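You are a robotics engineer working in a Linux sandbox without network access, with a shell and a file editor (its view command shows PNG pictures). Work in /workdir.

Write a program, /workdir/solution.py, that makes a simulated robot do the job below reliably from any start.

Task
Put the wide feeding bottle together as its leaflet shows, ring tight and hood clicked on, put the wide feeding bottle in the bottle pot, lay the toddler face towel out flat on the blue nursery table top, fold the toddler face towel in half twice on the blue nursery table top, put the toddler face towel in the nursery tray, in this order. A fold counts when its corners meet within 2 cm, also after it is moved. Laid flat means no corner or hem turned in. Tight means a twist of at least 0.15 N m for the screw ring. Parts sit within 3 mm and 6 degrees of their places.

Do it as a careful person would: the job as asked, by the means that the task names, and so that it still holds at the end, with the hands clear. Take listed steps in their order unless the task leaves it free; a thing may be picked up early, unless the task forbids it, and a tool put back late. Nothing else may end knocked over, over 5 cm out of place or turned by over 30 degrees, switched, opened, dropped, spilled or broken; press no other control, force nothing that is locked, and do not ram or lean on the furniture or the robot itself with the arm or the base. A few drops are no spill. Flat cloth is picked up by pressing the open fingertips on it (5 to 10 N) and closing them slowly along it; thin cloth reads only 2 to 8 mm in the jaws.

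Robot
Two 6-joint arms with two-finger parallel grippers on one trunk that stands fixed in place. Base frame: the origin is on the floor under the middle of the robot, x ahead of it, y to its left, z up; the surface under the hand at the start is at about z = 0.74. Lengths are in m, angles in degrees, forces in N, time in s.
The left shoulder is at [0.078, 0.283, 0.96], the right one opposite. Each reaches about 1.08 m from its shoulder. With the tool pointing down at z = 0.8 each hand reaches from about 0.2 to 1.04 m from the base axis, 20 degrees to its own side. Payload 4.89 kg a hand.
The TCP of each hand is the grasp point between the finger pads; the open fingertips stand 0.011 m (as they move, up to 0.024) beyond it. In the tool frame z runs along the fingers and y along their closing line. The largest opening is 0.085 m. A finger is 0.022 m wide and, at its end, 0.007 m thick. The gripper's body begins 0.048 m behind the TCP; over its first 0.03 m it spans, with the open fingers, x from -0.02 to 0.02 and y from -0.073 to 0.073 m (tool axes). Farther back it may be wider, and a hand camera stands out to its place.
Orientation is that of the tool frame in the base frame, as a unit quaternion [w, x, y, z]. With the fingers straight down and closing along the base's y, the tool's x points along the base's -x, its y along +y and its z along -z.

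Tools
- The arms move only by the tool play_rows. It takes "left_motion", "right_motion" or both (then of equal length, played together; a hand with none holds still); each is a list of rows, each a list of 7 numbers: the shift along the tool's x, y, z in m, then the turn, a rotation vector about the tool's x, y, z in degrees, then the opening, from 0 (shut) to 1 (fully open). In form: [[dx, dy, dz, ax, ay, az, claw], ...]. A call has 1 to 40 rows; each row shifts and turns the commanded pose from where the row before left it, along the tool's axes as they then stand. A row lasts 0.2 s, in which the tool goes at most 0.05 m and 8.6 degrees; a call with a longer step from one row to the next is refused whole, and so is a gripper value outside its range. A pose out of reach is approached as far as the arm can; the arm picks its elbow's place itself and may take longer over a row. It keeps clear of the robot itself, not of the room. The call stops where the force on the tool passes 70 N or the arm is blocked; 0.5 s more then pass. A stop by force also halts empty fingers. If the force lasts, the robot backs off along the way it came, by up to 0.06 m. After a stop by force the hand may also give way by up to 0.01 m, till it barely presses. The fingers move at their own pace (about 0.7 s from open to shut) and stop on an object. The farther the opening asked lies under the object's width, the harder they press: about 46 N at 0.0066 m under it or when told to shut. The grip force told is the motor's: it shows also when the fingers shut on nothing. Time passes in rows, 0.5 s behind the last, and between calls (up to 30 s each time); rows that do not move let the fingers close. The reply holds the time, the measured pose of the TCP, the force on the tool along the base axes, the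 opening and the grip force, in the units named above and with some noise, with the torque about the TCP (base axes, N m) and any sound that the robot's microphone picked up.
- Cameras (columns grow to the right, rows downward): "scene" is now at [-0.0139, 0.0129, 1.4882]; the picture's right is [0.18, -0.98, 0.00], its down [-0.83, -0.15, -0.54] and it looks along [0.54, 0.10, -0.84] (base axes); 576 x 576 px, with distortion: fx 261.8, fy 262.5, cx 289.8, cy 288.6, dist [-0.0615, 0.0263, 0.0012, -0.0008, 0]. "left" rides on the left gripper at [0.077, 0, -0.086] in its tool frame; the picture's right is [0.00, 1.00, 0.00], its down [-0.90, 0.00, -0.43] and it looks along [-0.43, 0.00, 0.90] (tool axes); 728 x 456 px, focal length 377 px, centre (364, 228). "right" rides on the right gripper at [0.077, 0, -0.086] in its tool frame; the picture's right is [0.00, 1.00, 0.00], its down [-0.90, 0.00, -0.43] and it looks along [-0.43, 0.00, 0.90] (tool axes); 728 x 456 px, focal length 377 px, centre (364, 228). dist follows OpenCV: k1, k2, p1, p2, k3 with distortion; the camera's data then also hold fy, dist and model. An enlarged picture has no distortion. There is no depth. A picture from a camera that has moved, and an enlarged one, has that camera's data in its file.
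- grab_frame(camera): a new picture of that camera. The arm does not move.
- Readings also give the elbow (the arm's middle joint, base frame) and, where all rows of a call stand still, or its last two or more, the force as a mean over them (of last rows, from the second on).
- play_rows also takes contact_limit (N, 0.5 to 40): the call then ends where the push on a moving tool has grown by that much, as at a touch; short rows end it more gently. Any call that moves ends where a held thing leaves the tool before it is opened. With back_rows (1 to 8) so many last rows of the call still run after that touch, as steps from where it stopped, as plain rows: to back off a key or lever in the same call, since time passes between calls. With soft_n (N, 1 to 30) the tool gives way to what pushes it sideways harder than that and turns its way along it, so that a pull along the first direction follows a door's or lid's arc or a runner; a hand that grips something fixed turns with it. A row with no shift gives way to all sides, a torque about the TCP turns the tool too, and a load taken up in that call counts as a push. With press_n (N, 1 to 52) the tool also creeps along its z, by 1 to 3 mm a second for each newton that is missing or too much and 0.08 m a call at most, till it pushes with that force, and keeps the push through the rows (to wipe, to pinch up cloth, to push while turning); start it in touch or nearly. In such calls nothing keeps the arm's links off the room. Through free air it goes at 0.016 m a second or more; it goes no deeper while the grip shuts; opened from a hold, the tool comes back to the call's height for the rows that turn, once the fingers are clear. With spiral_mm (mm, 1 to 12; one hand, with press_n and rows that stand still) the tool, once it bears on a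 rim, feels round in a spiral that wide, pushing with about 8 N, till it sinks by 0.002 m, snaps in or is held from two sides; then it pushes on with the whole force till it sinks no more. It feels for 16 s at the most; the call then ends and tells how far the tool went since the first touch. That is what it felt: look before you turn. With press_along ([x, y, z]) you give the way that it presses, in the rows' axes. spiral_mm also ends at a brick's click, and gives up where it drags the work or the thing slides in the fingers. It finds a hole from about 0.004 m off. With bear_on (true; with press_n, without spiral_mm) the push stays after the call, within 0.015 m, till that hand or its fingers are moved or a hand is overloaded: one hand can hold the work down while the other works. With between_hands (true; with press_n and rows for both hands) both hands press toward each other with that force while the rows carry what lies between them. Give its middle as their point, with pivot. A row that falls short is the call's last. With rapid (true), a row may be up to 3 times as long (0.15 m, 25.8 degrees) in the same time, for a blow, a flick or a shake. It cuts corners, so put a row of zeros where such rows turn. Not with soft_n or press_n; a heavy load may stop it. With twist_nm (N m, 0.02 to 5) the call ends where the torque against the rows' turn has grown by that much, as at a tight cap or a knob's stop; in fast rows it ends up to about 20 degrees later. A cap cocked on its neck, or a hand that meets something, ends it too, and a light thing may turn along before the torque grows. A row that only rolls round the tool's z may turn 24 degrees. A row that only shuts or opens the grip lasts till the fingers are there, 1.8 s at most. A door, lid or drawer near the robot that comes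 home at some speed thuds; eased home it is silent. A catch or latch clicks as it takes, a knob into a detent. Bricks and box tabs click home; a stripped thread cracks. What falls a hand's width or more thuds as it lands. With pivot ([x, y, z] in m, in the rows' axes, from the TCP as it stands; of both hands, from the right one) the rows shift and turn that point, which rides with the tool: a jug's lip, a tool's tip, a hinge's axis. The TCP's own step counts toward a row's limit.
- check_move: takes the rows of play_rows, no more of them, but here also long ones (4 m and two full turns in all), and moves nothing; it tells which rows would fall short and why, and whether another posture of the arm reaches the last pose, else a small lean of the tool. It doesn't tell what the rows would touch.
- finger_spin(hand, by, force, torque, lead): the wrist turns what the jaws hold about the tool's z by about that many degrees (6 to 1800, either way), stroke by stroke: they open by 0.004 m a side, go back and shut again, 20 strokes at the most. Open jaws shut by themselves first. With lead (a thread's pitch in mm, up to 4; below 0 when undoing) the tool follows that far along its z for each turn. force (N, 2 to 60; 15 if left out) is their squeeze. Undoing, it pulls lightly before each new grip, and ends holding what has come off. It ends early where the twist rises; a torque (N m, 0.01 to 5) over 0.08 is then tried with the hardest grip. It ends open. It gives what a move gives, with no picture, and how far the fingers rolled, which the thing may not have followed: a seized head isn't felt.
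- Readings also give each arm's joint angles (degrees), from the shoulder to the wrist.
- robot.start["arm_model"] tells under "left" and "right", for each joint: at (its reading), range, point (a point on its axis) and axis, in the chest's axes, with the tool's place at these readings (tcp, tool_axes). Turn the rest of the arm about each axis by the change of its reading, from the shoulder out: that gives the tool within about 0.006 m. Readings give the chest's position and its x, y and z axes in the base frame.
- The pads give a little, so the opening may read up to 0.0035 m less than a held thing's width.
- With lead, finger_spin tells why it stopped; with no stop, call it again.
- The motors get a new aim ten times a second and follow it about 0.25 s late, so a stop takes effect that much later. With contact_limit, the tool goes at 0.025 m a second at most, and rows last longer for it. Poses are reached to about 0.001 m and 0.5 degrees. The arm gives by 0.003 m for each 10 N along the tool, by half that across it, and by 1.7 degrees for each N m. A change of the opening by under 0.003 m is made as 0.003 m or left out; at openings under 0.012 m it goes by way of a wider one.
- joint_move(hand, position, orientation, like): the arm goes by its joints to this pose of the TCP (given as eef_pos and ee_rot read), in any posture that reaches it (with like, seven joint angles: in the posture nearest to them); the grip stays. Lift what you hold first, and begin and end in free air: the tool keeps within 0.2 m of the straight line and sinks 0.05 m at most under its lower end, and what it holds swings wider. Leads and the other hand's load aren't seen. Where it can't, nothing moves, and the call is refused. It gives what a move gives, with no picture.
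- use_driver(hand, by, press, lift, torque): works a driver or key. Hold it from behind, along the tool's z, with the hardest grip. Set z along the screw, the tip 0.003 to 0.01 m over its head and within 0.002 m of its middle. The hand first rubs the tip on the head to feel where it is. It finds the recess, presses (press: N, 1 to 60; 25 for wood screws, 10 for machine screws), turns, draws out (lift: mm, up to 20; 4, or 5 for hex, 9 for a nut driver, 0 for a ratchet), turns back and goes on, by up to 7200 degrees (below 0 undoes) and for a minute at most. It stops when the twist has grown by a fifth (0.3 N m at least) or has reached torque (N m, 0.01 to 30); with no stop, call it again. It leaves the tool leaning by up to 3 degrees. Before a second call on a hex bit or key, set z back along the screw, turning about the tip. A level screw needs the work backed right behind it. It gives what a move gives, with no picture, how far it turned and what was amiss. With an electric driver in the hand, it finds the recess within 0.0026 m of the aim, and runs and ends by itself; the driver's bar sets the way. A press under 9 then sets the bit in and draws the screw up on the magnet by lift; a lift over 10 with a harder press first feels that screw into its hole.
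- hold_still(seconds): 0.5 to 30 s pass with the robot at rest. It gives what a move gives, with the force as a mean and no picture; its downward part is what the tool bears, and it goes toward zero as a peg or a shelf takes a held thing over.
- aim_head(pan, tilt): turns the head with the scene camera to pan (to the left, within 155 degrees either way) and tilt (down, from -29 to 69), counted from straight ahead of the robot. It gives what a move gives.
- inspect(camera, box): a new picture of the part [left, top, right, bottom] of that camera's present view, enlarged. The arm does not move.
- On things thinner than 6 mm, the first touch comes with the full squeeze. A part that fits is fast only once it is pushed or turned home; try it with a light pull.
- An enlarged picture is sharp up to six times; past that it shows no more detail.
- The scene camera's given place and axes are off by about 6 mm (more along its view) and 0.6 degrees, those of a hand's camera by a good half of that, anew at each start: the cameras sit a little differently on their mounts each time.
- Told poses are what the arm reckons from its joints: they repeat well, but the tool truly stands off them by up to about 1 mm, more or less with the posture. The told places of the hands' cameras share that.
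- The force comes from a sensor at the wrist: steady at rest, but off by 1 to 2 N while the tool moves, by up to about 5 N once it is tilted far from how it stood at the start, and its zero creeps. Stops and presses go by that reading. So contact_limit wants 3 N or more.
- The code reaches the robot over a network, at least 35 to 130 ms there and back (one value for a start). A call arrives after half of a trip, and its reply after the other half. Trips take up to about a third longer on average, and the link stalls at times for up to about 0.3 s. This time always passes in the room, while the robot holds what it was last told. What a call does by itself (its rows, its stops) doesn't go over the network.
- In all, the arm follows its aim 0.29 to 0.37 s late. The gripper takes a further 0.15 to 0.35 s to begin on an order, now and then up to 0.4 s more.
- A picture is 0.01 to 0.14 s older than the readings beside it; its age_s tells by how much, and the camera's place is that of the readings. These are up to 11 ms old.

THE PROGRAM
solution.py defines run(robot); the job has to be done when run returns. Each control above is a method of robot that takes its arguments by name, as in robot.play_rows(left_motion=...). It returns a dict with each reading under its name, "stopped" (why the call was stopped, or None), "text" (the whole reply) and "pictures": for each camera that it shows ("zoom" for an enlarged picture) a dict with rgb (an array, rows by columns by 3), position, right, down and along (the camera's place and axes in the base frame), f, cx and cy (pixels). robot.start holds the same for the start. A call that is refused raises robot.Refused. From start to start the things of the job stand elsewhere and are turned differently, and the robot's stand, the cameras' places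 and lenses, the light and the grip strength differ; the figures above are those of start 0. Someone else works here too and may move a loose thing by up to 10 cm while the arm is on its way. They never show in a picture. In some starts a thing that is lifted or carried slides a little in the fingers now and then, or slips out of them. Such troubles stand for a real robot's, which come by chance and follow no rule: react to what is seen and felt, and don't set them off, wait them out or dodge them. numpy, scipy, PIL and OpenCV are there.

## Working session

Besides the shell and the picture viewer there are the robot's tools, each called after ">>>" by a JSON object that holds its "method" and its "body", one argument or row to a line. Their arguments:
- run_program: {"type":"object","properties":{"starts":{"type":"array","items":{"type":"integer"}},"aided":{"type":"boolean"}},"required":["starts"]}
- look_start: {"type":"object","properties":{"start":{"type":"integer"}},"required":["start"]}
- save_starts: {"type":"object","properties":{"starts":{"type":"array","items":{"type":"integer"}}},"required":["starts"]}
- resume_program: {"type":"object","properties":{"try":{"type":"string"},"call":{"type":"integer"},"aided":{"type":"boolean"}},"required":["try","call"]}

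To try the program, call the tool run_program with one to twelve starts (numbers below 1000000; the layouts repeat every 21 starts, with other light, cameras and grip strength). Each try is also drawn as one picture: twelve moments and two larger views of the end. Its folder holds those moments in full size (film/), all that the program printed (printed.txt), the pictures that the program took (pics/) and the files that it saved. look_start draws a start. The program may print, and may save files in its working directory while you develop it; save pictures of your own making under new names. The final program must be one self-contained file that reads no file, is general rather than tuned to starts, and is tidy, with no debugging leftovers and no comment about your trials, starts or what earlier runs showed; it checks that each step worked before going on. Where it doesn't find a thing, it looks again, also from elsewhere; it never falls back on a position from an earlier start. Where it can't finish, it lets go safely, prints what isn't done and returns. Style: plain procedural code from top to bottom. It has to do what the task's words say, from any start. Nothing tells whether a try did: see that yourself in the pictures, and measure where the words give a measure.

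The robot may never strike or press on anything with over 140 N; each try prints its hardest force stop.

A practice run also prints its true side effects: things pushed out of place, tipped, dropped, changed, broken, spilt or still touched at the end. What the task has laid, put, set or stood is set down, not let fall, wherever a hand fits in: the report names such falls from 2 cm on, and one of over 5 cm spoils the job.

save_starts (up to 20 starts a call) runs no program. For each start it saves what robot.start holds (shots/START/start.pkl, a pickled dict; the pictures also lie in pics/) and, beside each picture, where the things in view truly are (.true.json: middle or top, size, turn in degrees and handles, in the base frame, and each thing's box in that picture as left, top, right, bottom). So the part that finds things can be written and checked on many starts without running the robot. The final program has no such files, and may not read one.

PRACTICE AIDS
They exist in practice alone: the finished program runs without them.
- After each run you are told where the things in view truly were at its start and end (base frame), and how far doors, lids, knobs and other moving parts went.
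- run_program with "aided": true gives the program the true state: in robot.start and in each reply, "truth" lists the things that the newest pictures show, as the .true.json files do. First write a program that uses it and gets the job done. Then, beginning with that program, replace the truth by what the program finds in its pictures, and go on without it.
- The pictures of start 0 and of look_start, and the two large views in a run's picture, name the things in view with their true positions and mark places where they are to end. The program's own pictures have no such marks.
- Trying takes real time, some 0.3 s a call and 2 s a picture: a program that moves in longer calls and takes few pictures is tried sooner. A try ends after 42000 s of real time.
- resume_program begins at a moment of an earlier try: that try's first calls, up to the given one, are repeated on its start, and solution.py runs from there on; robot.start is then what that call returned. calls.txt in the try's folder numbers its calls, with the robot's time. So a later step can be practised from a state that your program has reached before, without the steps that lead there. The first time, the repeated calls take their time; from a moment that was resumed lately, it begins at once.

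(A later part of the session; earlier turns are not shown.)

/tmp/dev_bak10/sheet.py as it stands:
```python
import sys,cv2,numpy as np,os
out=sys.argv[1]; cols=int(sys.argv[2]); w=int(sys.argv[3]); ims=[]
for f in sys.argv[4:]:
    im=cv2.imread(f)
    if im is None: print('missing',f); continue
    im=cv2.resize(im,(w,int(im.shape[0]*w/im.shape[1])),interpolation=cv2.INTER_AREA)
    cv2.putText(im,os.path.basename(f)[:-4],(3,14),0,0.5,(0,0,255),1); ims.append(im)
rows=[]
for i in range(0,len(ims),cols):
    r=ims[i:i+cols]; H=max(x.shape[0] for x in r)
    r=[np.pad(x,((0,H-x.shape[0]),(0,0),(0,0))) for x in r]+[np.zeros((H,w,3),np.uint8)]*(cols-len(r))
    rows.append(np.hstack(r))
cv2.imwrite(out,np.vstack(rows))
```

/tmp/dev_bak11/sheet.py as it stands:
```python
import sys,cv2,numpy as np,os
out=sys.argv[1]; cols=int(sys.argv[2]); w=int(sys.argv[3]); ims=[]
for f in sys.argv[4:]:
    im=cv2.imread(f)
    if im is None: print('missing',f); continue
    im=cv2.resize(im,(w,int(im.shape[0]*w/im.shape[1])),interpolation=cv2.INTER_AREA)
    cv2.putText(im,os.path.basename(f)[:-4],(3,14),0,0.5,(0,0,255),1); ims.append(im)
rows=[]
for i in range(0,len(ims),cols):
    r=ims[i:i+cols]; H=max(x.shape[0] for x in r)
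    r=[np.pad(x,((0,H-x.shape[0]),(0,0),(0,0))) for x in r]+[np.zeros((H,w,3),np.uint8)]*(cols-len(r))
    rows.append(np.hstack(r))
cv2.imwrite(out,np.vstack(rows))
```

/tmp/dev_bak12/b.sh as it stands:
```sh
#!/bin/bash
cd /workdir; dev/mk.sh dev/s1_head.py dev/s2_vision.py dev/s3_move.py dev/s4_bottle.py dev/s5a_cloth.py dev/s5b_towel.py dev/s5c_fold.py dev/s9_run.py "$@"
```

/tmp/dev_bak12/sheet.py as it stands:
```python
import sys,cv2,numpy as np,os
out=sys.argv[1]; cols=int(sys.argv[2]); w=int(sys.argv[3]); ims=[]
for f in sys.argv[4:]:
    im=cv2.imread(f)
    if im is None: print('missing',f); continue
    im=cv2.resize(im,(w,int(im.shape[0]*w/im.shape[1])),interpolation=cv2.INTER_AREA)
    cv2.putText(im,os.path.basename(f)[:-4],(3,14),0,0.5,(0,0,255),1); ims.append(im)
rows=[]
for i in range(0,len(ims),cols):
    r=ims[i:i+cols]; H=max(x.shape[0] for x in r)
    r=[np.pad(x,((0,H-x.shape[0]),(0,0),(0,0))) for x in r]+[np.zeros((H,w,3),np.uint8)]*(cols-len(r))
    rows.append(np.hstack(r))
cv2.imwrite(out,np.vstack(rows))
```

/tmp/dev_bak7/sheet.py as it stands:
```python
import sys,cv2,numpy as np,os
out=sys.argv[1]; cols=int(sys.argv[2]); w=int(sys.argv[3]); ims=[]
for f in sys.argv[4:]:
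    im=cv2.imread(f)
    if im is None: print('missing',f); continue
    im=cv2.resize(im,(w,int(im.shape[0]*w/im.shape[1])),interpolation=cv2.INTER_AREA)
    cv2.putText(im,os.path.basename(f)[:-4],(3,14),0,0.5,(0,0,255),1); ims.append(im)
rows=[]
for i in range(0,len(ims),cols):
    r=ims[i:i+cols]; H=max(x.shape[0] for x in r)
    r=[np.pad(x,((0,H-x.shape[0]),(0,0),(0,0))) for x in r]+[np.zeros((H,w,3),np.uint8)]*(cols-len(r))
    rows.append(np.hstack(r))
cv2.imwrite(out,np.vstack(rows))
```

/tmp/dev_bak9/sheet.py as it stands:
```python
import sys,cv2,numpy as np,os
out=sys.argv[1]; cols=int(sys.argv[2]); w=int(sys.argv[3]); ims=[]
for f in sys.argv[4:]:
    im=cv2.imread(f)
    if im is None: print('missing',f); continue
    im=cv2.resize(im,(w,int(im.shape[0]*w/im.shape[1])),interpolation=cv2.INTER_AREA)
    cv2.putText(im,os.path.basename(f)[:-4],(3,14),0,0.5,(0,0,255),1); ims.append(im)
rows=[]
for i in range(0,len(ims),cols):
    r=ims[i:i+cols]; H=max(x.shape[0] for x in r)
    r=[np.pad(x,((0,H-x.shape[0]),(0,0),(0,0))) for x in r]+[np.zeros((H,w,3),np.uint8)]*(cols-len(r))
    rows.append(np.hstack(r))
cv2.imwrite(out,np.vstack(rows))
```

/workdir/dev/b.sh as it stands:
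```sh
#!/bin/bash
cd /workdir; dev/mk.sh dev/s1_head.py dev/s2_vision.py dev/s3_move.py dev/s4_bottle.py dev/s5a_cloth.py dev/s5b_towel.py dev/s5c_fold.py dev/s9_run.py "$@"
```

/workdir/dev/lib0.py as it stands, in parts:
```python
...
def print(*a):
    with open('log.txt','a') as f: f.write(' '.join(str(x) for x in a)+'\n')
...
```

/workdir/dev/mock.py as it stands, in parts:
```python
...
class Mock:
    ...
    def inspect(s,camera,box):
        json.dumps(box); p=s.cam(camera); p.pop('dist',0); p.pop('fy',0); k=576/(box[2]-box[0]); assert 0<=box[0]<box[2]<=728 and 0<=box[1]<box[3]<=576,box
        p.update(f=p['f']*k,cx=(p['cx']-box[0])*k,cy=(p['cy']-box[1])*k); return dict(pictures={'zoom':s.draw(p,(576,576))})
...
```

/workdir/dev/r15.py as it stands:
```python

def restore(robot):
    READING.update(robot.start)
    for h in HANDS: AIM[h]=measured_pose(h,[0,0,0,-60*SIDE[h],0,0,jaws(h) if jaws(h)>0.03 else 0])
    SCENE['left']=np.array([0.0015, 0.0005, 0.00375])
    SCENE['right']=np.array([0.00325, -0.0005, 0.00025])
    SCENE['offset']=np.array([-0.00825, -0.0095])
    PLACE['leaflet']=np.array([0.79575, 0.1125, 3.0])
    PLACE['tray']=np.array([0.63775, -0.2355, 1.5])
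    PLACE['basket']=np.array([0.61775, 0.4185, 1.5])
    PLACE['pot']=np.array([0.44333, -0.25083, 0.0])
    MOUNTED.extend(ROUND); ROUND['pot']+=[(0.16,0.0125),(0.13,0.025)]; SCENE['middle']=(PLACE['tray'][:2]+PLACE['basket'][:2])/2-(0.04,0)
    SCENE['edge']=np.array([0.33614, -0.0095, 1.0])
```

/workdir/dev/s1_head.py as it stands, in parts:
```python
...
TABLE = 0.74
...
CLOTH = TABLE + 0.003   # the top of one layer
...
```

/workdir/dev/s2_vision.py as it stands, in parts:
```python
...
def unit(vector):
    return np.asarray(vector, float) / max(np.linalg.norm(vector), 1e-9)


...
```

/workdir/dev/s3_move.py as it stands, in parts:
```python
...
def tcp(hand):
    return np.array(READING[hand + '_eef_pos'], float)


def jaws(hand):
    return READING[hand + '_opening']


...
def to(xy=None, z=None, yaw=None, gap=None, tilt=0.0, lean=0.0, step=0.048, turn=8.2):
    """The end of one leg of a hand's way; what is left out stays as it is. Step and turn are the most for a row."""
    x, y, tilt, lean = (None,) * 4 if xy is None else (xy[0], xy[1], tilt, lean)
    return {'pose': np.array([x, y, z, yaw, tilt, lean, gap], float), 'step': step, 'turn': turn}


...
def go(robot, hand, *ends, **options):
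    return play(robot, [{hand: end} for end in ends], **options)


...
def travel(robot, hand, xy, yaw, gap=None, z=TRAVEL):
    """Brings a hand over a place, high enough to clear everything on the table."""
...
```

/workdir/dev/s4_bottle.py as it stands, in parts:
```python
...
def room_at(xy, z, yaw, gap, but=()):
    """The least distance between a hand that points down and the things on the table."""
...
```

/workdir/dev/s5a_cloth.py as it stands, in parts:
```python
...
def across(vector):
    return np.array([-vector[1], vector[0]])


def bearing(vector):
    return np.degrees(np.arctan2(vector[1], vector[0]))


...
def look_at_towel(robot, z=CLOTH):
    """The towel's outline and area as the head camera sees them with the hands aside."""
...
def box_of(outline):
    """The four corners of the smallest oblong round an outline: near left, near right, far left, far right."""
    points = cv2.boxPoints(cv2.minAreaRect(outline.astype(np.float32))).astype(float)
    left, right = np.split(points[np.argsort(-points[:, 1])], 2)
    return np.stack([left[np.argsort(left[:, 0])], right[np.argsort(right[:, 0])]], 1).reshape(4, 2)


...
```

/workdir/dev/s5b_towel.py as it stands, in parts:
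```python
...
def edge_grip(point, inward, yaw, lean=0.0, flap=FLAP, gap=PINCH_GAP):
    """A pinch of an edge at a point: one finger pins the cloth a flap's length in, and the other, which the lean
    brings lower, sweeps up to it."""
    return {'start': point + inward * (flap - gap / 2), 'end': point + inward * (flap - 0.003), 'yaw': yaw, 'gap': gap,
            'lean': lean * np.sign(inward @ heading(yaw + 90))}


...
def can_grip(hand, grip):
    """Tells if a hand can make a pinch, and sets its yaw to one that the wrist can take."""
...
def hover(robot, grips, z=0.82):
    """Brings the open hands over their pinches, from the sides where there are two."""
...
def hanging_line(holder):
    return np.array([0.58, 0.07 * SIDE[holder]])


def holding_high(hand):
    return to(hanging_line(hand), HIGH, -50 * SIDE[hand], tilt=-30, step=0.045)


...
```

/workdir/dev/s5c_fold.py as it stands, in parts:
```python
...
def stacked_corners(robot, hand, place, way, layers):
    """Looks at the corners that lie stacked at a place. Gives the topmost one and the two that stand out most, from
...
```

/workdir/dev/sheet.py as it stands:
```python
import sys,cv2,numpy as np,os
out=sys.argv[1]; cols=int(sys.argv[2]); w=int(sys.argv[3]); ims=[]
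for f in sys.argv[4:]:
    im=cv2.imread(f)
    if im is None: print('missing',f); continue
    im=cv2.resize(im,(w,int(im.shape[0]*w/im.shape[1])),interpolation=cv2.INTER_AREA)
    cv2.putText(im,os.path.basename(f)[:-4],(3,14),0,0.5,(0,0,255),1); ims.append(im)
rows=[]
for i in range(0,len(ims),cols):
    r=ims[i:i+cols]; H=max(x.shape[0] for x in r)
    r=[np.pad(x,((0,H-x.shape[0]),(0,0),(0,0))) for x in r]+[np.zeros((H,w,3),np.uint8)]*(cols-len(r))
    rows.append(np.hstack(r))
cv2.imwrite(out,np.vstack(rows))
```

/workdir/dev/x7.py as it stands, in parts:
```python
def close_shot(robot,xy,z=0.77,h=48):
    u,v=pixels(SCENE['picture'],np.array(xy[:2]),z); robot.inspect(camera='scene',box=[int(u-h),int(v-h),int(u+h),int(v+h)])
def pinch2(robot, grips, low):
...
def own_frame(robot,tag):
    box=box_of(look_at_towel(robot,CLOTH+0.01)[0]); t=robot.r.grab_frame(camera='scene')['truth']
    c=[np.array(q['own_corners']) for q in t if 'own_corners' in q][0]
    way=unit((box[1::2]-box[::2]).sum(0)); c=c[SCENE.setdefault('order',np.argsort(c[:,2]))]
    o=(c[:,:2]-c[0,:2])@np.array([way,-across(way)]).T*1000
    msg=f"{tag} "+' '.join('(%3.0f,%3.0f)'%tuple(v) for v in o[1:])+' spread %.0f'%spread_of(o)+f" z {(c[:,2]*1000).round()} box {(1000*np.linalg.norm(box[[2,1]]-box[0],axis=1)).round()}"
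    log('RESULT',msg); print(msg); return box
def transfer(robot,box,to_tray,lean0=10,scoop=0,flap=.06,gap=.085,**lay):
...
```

View /tmp/a.png

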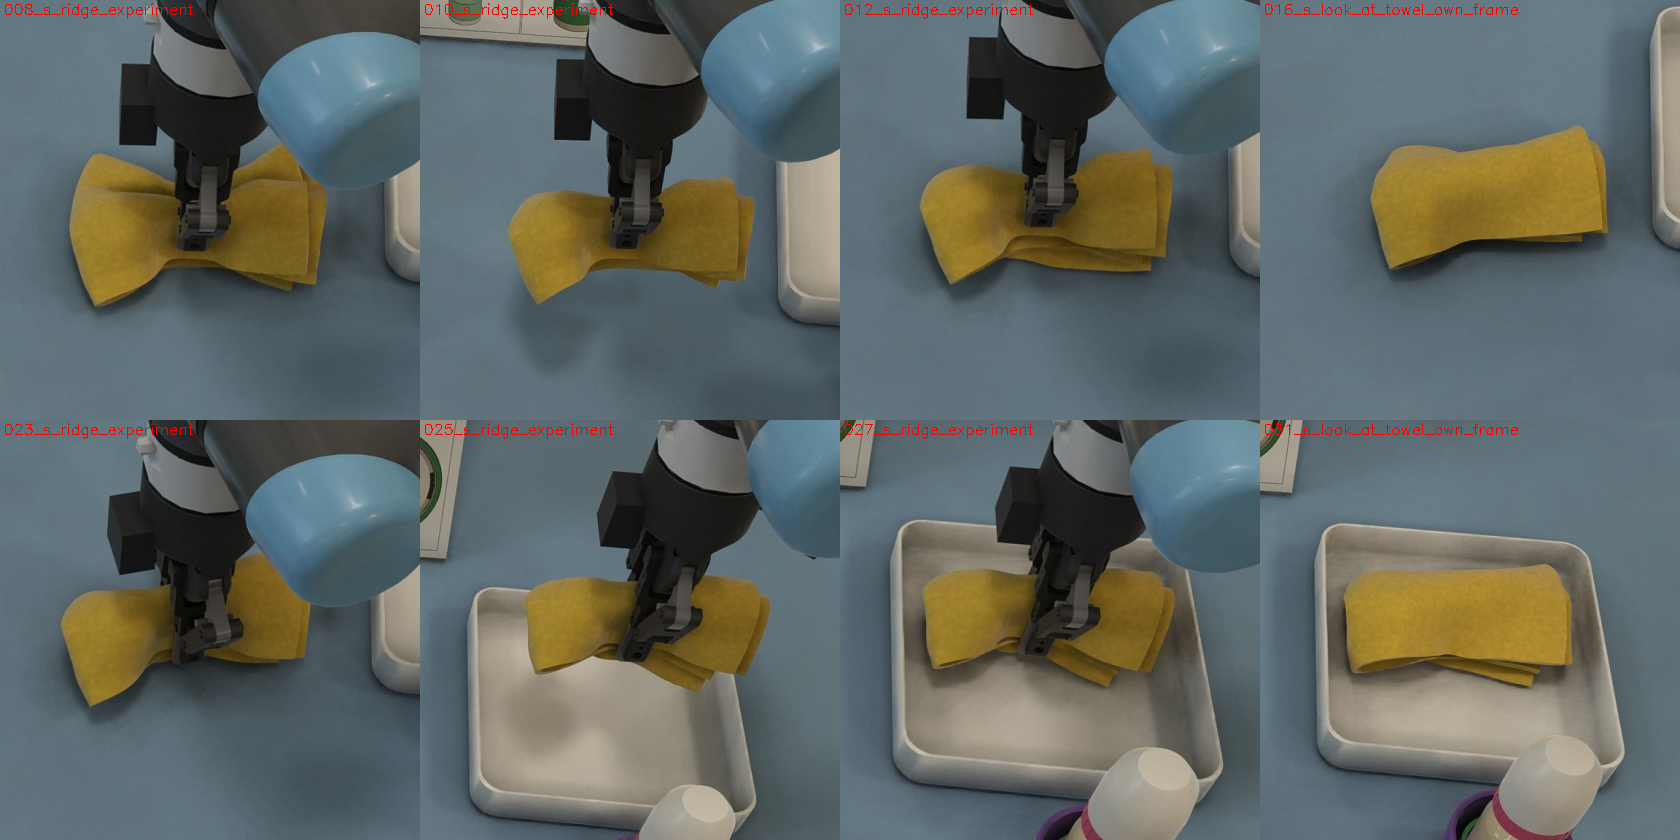

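```bash
cd /workdir
cat >> dev/x7.py <<'E'
def peel(robot,lean,layers=5):
    box = box_of(look_at_towel(robot, CLOTH + 0.01)[0])
    way = unit(box[1] - box[0])
    travel(robot, 'right', box[1] + 0.03 * across(way), bearing(across(way)))
    along, out = stacked_corners(robot, 'right', box[1], way, layers)[0]
    tip=box[1]+along*way-out*across(way)
    grip = edge_grip(tip - 0.022*way, across(way), bearing(-way), lean)
    print('can',can_grip('right',grip),room_at(grip['start'], TABLE + 0.028, grip['yaw'], grip['gap'],['tray']),grip['yaw'],grip['lean'])
    hover(robot,{'right':grip},0.83)
    pinch2(robot,{'right':grip},TABLE+0.045); print('peel jaws',jaws('right'),tcp('right'))
    close_shot(robot,tip+0.04*across(way))
E
cat > dev/x7a.py <<'E'
def experiment(robot):
    restore(robot)
    box=own_frame(robot,'start')
    transfer(robot,box,True,drag=0.006); box=own_frame(robot,'std drag6 tray')
    peel(robot,-3)
    go(robot,'right',to(z=1.0,step=0.035)); close_shot(robot,tcp('right'),0.88,90)
    go(robot,'right',to(hanging_line('right') + (0, -0.08), 1.25, 50, tilt=-15), holding_high('right'),to(),to()); robot.inspect(camera='scene',box=[170,0,430,260])
E
dev/b.sh dev/dbg.py dev/r15.py dev/x7.py dev/x7a.py
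```

```text
(no output)
```

>>> {"method": "resume_program", "body": {
  "try": "028_start15",
  "call": 295,
  "aided": true
}}

```text
start 15: the program ran to its end; ended at 602 s after 36 calls; force stops 0; side effects: face towel is still touched; picture: runs/035_start15/film.png
truly, at the start (base frame, m): wide feeding bottle middle [0.427, 0.046, 0.792], turned 98.0 degrees; grip sleeve middle [0.71, 0.185, 0.756], turned -36.0 degrees; air vent middle [0.622, 0.129, 0.75], turned -121.0 degrees; amber teat middle [0.545, 0.011, 0.76], turned 124.0 degrees; screw ring middle [0.629, 0.003, 0.751], turned 110.0 degrees; teat hood middle [0.725, -0.02, 0.766], turned 66.0 degrees; toddler face towel middle [0.58, 0.422, 0.765], its own corners [[0.661, 0.452, 0.775], [0.67, 0.382, 0.749], [0.652, 0.403, 0.756], [0.5, 0.51, 0.766]], 27% lying open; blue nursery table top top [0.705, 0.1, 0.74], turned -90.0 degrees; nursery tray top [0.635, -0.233, 0.744], turned -88.0 degrees; nursery tray middle [0.635, -0.233, 0.757], turned -88.0 degrees; bottle pot middle [0.441, -0.247, 0.77], turned -63.0 degrees; small towel basket middle [0.617, 0.412, 0.762], turned -88.0 degrees
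truly, at the end (base frame, m): wide feeding bottle middle [0.44, -0.248, 0.796], turned 114.0 degrees; grip sleeve middle [0.441, -0.248, 0.771], turned -16.0 degrees; screw ring middle [0.44, -0.248, 0.849], turned 158.0 degrees; teat hood middle [0.44, -0.248, 0.875], turned -24.0 degrees; toddler face towel middle [0.603, -0.041, 1.326], its own corners [[0.528, -0.067, 1.173], [0.563, -0.069, 1.401], [0.561, -0.075, 1.405], [0.571, -0.083, 1.416]], 14% lying open; blue nursery table top top [0.705, 0.1, 0.74], turned -90.0 degrees; nursery tray top [0.635, -0.233, 0.744], turned -88.0 degrees; small towel basket middle [0.617, 0.412, 0.762], turned -89.0 degrees
start ( 13, -7) ( 15, -1) (  7, -3) spread 15 z [743. 749. 754. 762.] box [155. 179.]
jaws 0.0129 z 0.7858
std drag6 tray ( -2, -4) (  2, -5) (-10, -0) spread 13 z [748. 753. 759. 766.] box [162. 175.]
can False 0.02945712132582133 90.48647906117947 3.0
peel jaws 0.0069 [ 0.6084 -0.2871  0.7933]
```

```bash
cd /workdir; d=$(ls -d runs/* | tail -1); cut -c1-150 $d/log.txt | grep -v -E "survey|look_at|hover|RESULT|box_of"; python3 dev/sheet.py /tmp/a.png 5 380 $(ls $d/*.jpg | grep -v -E "00[12]_" | awk '/look_at/{n++; if(n%2)next}1')
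```

```text
#5 554s pinch2:1758<transfer<experiment R(535,67.6,778.4) o85.1 F(-0.6,0.3,0.2)  
#6 556s pinch2:1762<transfer<experiment R(535.6,65.8,766.5) o85.1 F(-0.9,0.7,0.6) T(-10,-14,1) {'press_n': 7} 
#7 558s pinch2:1762<transfer<experiment R(536,64.3,758.9) o85.5 F(-1.4,0.5,4.8) T(5,-8,0) {'press_n': 7} 
#8 561s pinch2:1767<transfer<experiment R(541.1,28.1,774.8) o13.5 F(1.1,2.4,9.1) T(-15,-3,-2) {'press_n': 7} 
#9 563s pinch2:1768<transfer<experiment R(540.1,27,785.8) o12.9 F(-0.5,0.4,0.7)  
#10 PIC 010_s_transfer_experiment
#11 569s lay2:1776<transfer<experiment R(640,-348.1,967.5) o12.9 F(-0.9,0.3,0.2)  
#12 PIC 012_s_lay2_transfer towel (573,-349,824) (577,-371,830) (580,-382,834) (577,-390,853) open 0.1
#13 574s lay2:1779<transfer<experiment R(635.7,-192.2,789.1) o12.9 F(-0.1,-0.5,0)  
#14 PIC 014_s_lay2_transfer towel (569,-317,748) (573,-315,753) (574,-319,760) (569,-309,766) open 0.21
#15 576s let_go:1165<lay2<transfer R(635.5,-172.1,924.7) o39.6 F(-1.4,1.1,-0.1)  
#21 582s travel:389<peel<experiment R(593.5,-327.6,923.3) o39.6 F(-1.2,0.4,0.4)  
#22 PIC 022_r_stacked_corners_peel
    stacked_corners r at(564,-327) (-19,-4) (-9,-2) (-10,-1)
#25 587s pinch2:1758<peel<experiment R(579.5,-286.6,784) o65.7 F(-0.5,0.4,0.7)  
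#26 589s pinch2:1762<peel<experiment R(579.5,-287,776.9) o66.0 F(-0.6,0.4,3.6) T(-8,-19,0) {'press_n': 7} 
#27 591s pinch2:1762<peel<experiment R(579.1,-286.3,775.5) o66.0 F(-0.7,-0.2,6.7) T(-18,-43,-3) {'press_n': 7} 
#28 594s pinch2:1767<peel<experiment R(607.9,-286.2,781.7) o6.9 F(-4.3,0.4,8.8) T(2,-18,-1) {'press_n': 7} 
#29 596s pinch2:1768<peel<experiment R(608.4,-287.1,793.3) o6.9 F(-1.2,1.1,0.3)  
#30 PIC 030_s_peel_experiment towel (576,-319,750) (593,-309,775) (595,-315,779) (607,-308,787) open 0.25
#31 598s experiment:1834 R(608.4,-286.8,999.5) o6.9 F(-1.4,1.1,-0.8)  
#32 PIC 032_s_experiment towel (534,-329,747) (591,-308,980) (592,-313,986) (607,-307,994) open 0.15
#33 602s experiment:1835 R(581.7,-72.6,1430.5) o6.3 F(-0.4,1.1,0)  
#34 PIC 034_s_ towel (529,-70,1173) (563,-70,1401) (561,-75,1405) (571,-83,1416) open 0.14
END wall 699
```

View /tmp/a.png

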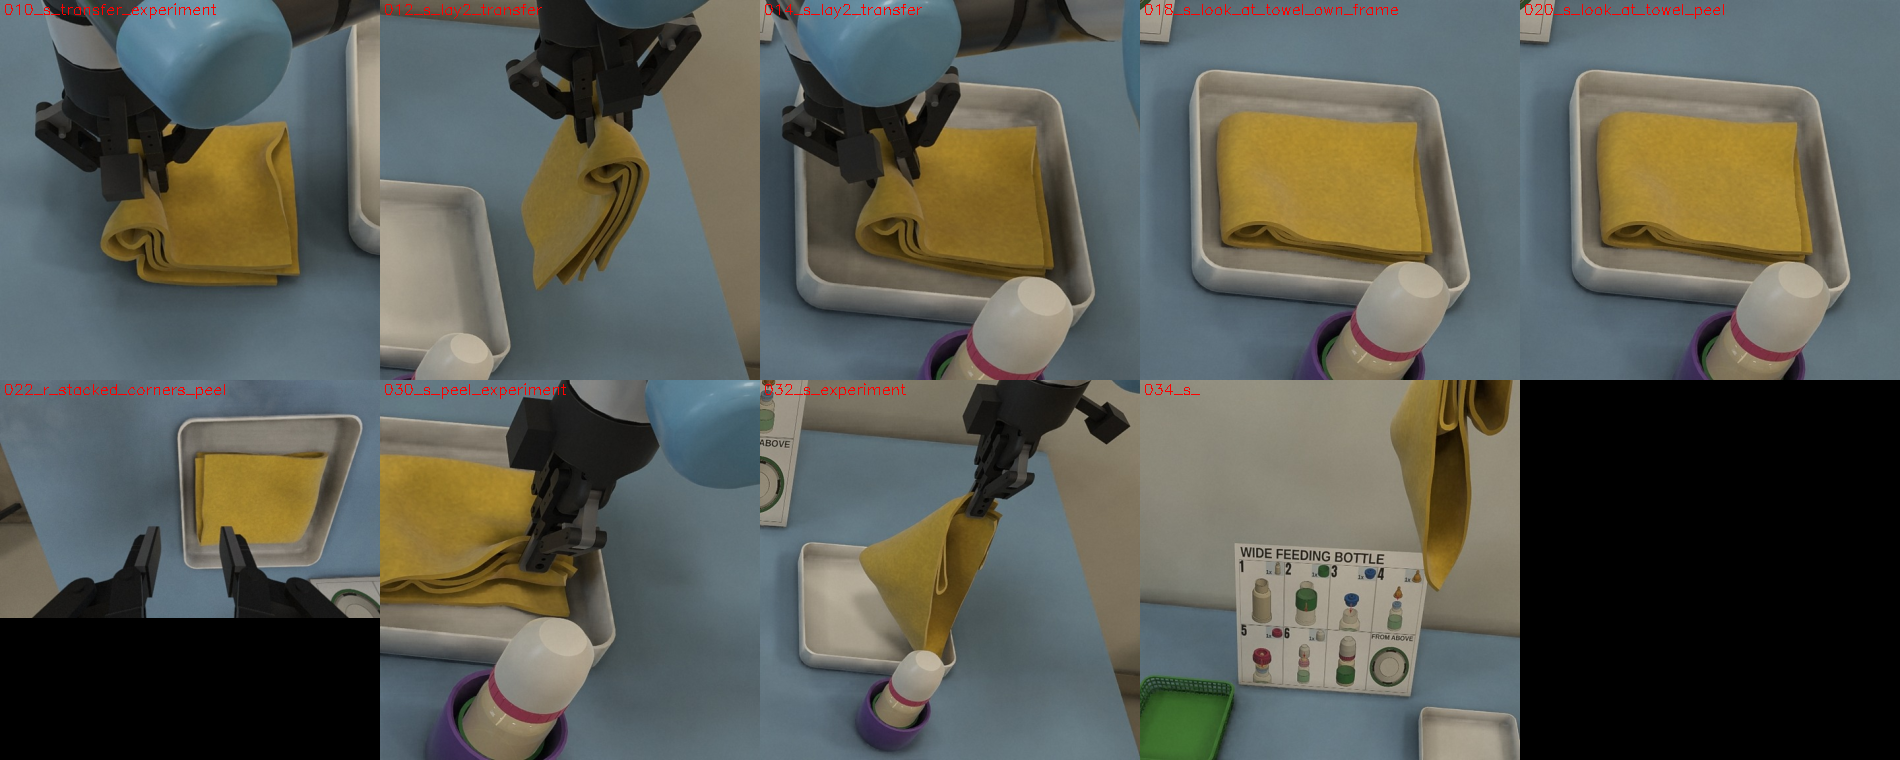

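```bash
cd /workdir
grep -n -E "put_in_pot|GIVEUP" runs/028_start8/log.txt | sed -E 's/ (sleeve|vent|teat|ring)\([^)]*\)//g' | cut -c1-230 | head -40; echo; grep -E "find_near pot|glance pot" runs/028_start*/log.txt | cut -c1-150
```

```text
157:#126 252s carry:573<put_in_pot<experiment R(434.4,25.9,970.1) o50.3 F(-1.3,0.8,-1.4)  
158:#127 PIC 127_r_glance_put_in_pot bottle(433,26,890,1) hood(434,26,969,1)
160:#128 253s put_in_pot:928<experiment R(384.8,23.7,970.9) o50.3 F(0.2,0.2,-0.8)  
161:#129 257s put_in_pot:929<experiment R(384.8,24,917.3) o50.3 F(-1.3,0.7,-1.2) T(-9,-19,1) {'contact_limit': 4} row 13 (right hand): touch
162:#130 PIC 130_r_put_in_pot_experiment bottle(383,24,837,1) hood(384,24,916,1)
163:#131 259s carry:573<put_in_pot<experiment R(434.7,23.4,967.3) o50.3 F(-1,0.4,-0.7)  
164:#132 PIC 132_r_glance_put_in_pot bottle(432,24,887,2) hood(434,23,966,2)
166:#133 260s put_in_pot:928<experiment R(384.1,23.4,968.1) o50.3 F(0.2,0.8,-1)  
167:#134 264s put_in_pot:929<experiment R(384.4,23.8,909.8) o50.3 F(-0.1,0.5,1.5) T(-6,-7,0) {'contact_limit': 4} row 14 (right hand): touch
168:#135 PIC 135_r_put_in_pot_experiment bottle(382,24,830,2) hood(384,24,909,2) pot(386,22,770,0)
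169:#136 266s carry:573<put_in_pot<experiment R(434.7,23.8,967.4) o50.3 F(-0.7,1,-0.8)  
170:#137 PIC 137_r_glance_put_in_pot bottle(432,24,887,2) hood(434,24,966,2)
172:#138 268s put_in_pot:928<experiment R(384.5,24.1,967.3) o50.3 F(0.1,0.3,-0.6)  
173:#139 271s put_in_pot:929<experiment R(384,24.1,911.1) o50.3 F(0.5,0.4,0.9) T(-4,2,0) {'contact_limit': 4} row 14 (right hand): touch
174:#140 PIC 140_r_put_in_pot_experiment bottle(381,25,831,2) hood(383,24,910,2)
175:#141 273s carry:573<put_in_pot<experiment R(433.8,24,968.2) o50.3 F(-1,-0.1,-1.3)  
176:#142 PIC 142_r_glance_put_in_pot bottle(431,24,888,2) hood(433,24,967,2)
178:#143 275s put_in_pot:928<experiment R(382.5,24.2,968.1) o50.3 F(-0.8,0.9,-0.8)  
179:#144 278s put_in_pot:929<experiment R(383,24.4,913.1) o50.3 F(-0.5,-0.2,0.4) T(2,-13,2) {'contact_limit': 4} row 13 (right hand): touch
180:#145 PIC 145_r_put_in_pot_experiment bottle(380,25,833,2) hood(382,25,912,2)
181:#146 280s carry:573<put_in_pot<experiment R(433.1,23.9,967.1) o50.3 F(-1.2,0.4,-0.8)  
182:#147 PIC 147_r_glance_put_in_pot bottle(430,24,887,2) hood(433,24,966,2)
184:#148 282s put_in_pot:928<experiment R(381.5,24.3,967.8) o50.3 F(-0.6,1,-2.1)  
185:#149 285s put_in_pot:929<experiment R(381.8,24.7,912) o50.3 F(0.1,0.5,0.4) T(-6,-3,0) {'contact_limit': 4} row 13 (right hand): touch
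186:#150 PIC 150_r_put_in_pot_experiment bottle(379,25,832,2) hood(381,25,911,2) pot(384,23,770,0)
187:GIVEUP the bottle did not go into the pot
370:GIVEUP the towel is not folded in the tray

runs/028_start12/log.txt:    glance pot True pot(407,-266)
runs/028_start12/log.txt:    find_near pot 0.49 d(1.5,-1)
runs/028_start14/log.txt:    glance pot True pot(489,29)
runs/028_start14/log.txt:    find_near pot 0.55 d(0,0)
runs/028_start15/log.txt:    glance pot True pot(441,-248)
runs/028_start15/log.txt:    find_near pot 0.50 d(-0.5,0.5)
runs/028_start17/log.txt:    glance pot True pot(399,-272)
runs/028_start17/log.txt:    find_near pot 0.50 d(0.5,-0.5)
runs/028_start19/log.txt:    glance pot True pot(451,-137)
runs/028_start19/log.txt:    find_near pot 0.58 d(-1,0.5)
runs/028_start8/log.txt:    glance pot True pot(384,23)
runs/028_start8/log.txt:    glance pot True pot(384,23)
runs/028_start8/log.txt:    glance pot True pot(383,24)
runs/028_start8/log.txt:    glance pot True pot(382,24)
runs/028_start8/log.txt:    glance pot True pot(381,24)
```

```bash
cd /workdir; python3 dev/cr4.py 2>&1 | tail -32; head -30 dev/cr4.py | cut -c1-200; cat dev/lay.py
```

```text
Traceback (most recent call last):
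  File "/workdir/dev/cr4.py", line 28, in <module>
    A=np.c_[R[:,cols],np.ones(len(R))]; k=np.linalg.lstsq(A,R[:,3],rcond=None)[0]; print(cols,k.round(2),'sd',(A@k-R[:,3]).std().round(1))
            ~^^^^^^^^
IndexError: too many indices for array: array is 1-dimensional, but 2 were indexed
"""fold A samples: gauge readings just before release against the true error"""
import sys,pickle,glob,numpy as np,cv2
exec(open('/workdir/solution.py').read().split('# ================= dev')[0])
num=lambda g:int(g.split('/')[-1].split('_')[0])
def ld(f):
    p,tr,st=pickle.load(open(f,'rb')); c=[q for q in tr or [] if 'own_corners' in q]
    return (np.array(c[0]['own_corners']) if c else None),st,p
rows=[]
for f in sorted(sum([glob.glob(d+'/*_s_pinch_fold_length*.pkl') for d in sys.argv[1:]],[])):
    d=f.rsplit('/',1)[0]; n=num(f); fs=sorted(glob.glob(d+'/*_s_*.pkl'),key=num)
    flat=ld([g for g in fs if num(g)<n][-1])[0]; pin,sp,_=ld(f)
    later=[g for g in fs if num(g)>n]
    if len(later)<2 or 'let_go' not in later[0]: continue
    end=ld(later[1])[0]; m=num(later[0])
    for h in('left','right'):
        g=[g for g in sorted(glob.glob(d+f'/*_{h[0]}_fold_gauge*.pkl')+glob.glob(d+f'/*_{h[0]}_resting_corner*.pkl'),key=num) if n<num(g)<m] or [g for g in sorted(glob.glob(d+f'/*_{h[0]}_shot_let_go.p
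        c,st,p=ld(g[-1]); t=np.array(st['R'][h+'_eef_pos']); t0=np.array(sp['R'][h+'_eef_pos']); aim=st['AIM'][h]
        mv=np.argmin(np.linalg.norm(pin[:,:2]-t0[:2],axis=1)); sy=np.argsort(np.linalg.norm(flat[:,:2]-flat[mv,:2],axis=1))[1]
        way=heading(aim[3]+90); way*=np.sign(way@(t-t0)[:2]); out=-heading(aim[3])
        v=plan_view(dict(p,position=p['position']+tool_axes(aim)@st['shift'][h]),t[:2],.17,.001,CLOTH)
        pts=grid((0,0),.17,.001)[v['cloth']>0]; a,o=pts@way,pts@out
        side=np.sort(o[a>.02])[-30]; b=np.sort(a[(o>side-.035)&(o<side-.005)]); err=(end[mv]-end[sy])[:2]@way
        if abs(err)>.05 or abs((end[mv]-end[sy])[:2]@out)>.05: continue
        r=1000*np.array([b[-30],-b[30],side,err,(end[mv]-t)[:2]@way,(end[mv]-end[sy])[:2]@out,(end[mv]-t)[:2]@out]); rows.append(r)
        print(d[5:],n,h[0],'front %.0f back %.0f side %.0f | err %.0f lands %.0f | lat err %.0f inset %.0f'%tuple(r))
R=np.array(rows)
for cols in([0],[1],[0,1]):
    A=np.c_[R[:,cols],np.ones(len(R))]; k=np.linalg.lstsq(A,R[:,3],rcond=None)[0]; print(cols,k.round(2),'sd',(A@k-R[:,3]).std().round(1))
"""true layouts as PLACE/SCENE, and a drawing of them"""
import sys,numpy as np,cv2
sys.path.insert(0,'/workdir/dev'); import data
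G={}
for f in 's1_head s2_vision s3_move s4_bottle s5a_cloth s5b_towel s5c_fold'.split(): exec(open(f'/workdir/dev/{f}.py').read(),G)
def load(sid):
    T=data.all_truth(sid); P=G['PLACE']; P.clear(); S=G['SCENE']
    top=T['blue nursery table top']['top']; S['edge']=np.array([top[0]-.365,0,0])
    for n,k in(('nursery tray','tray'),('small towel basket','basket'),('bottle pot','pot')): P[k]=np.r_[T[n]['centre'][:2],T[n]['yaw']]
    l=T.get('bottle leaflet') or dict(centre=[top[0]+0.2,top[1]],yaw=-90); y=l['yaw']+90
    P['leaflet']=np.r_[l['centre'][:2]-0.0965*G['heading'](y),y]
    S['middle']=(P['tray'][:2]+P['basket'][:2])/2-(.04,0)
def px(p): p=np.asarray(p); return np.int32(np.stack([(0.7-p[...,1])*250,(1.0-p[...,0])*250],-1))
def draw(sid):
    load(sid); P=G['PLACE']; im=np.full((215,350,3),255,np.uint8); box=np.array([[-1,-1],[1,-1],[1,1],[-1,1]]); e=G['SCENE']['edge'][0]
    cv2.fillPoly(im,[px([[e,.7],[e,-.7],[1,-.7],[1,.7]])],(240,220,200))
    for k,c in(('tray',(120,120,120)),('basket',(0,150,0)),('leaflet',(0,0,0))): cv2.polylines(im,[px(P[k][:2]+G['turned'](box*G['OBLONG'][k][:2],P[k][2]))],1,c,2)
    cv2.circle(im,tuple(map(int,px(P['pot'][:2]))),10,(150,0,150),-1); cv2.putText(im,f'{sid} e{e:.2f}',(2,14),0,.5,(0,0,0),1)
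    return im
def sheet(ims,cols,out):
    ims=ims+[np.zeros_like(ims[0])]*(-len(ims)%cols); cv2.imwrite(out,np.vstack([np.hstack(ims[i:i+cols]) for i in range(0,len(ims),cols)]))
if __name__=='__main__':
    ims=[]
    for s in range(21):
        im=draw(s); m,y,r,_=G['towel_place'](.265,.332); box=np.array([[-1,-1],[1,-1],[1,1],[-1,1]])
        cv2.polylines(im,[px(m+G['turned'](box*[.1325,.166],y))],1,(0,160,220),1); cv2.putText(im,f'{r*1000:.0f}',(300,14),0,.5,(0,0,0),1); ims.append(im)
    sheet(ims,5,'/tmp/a.png')
```

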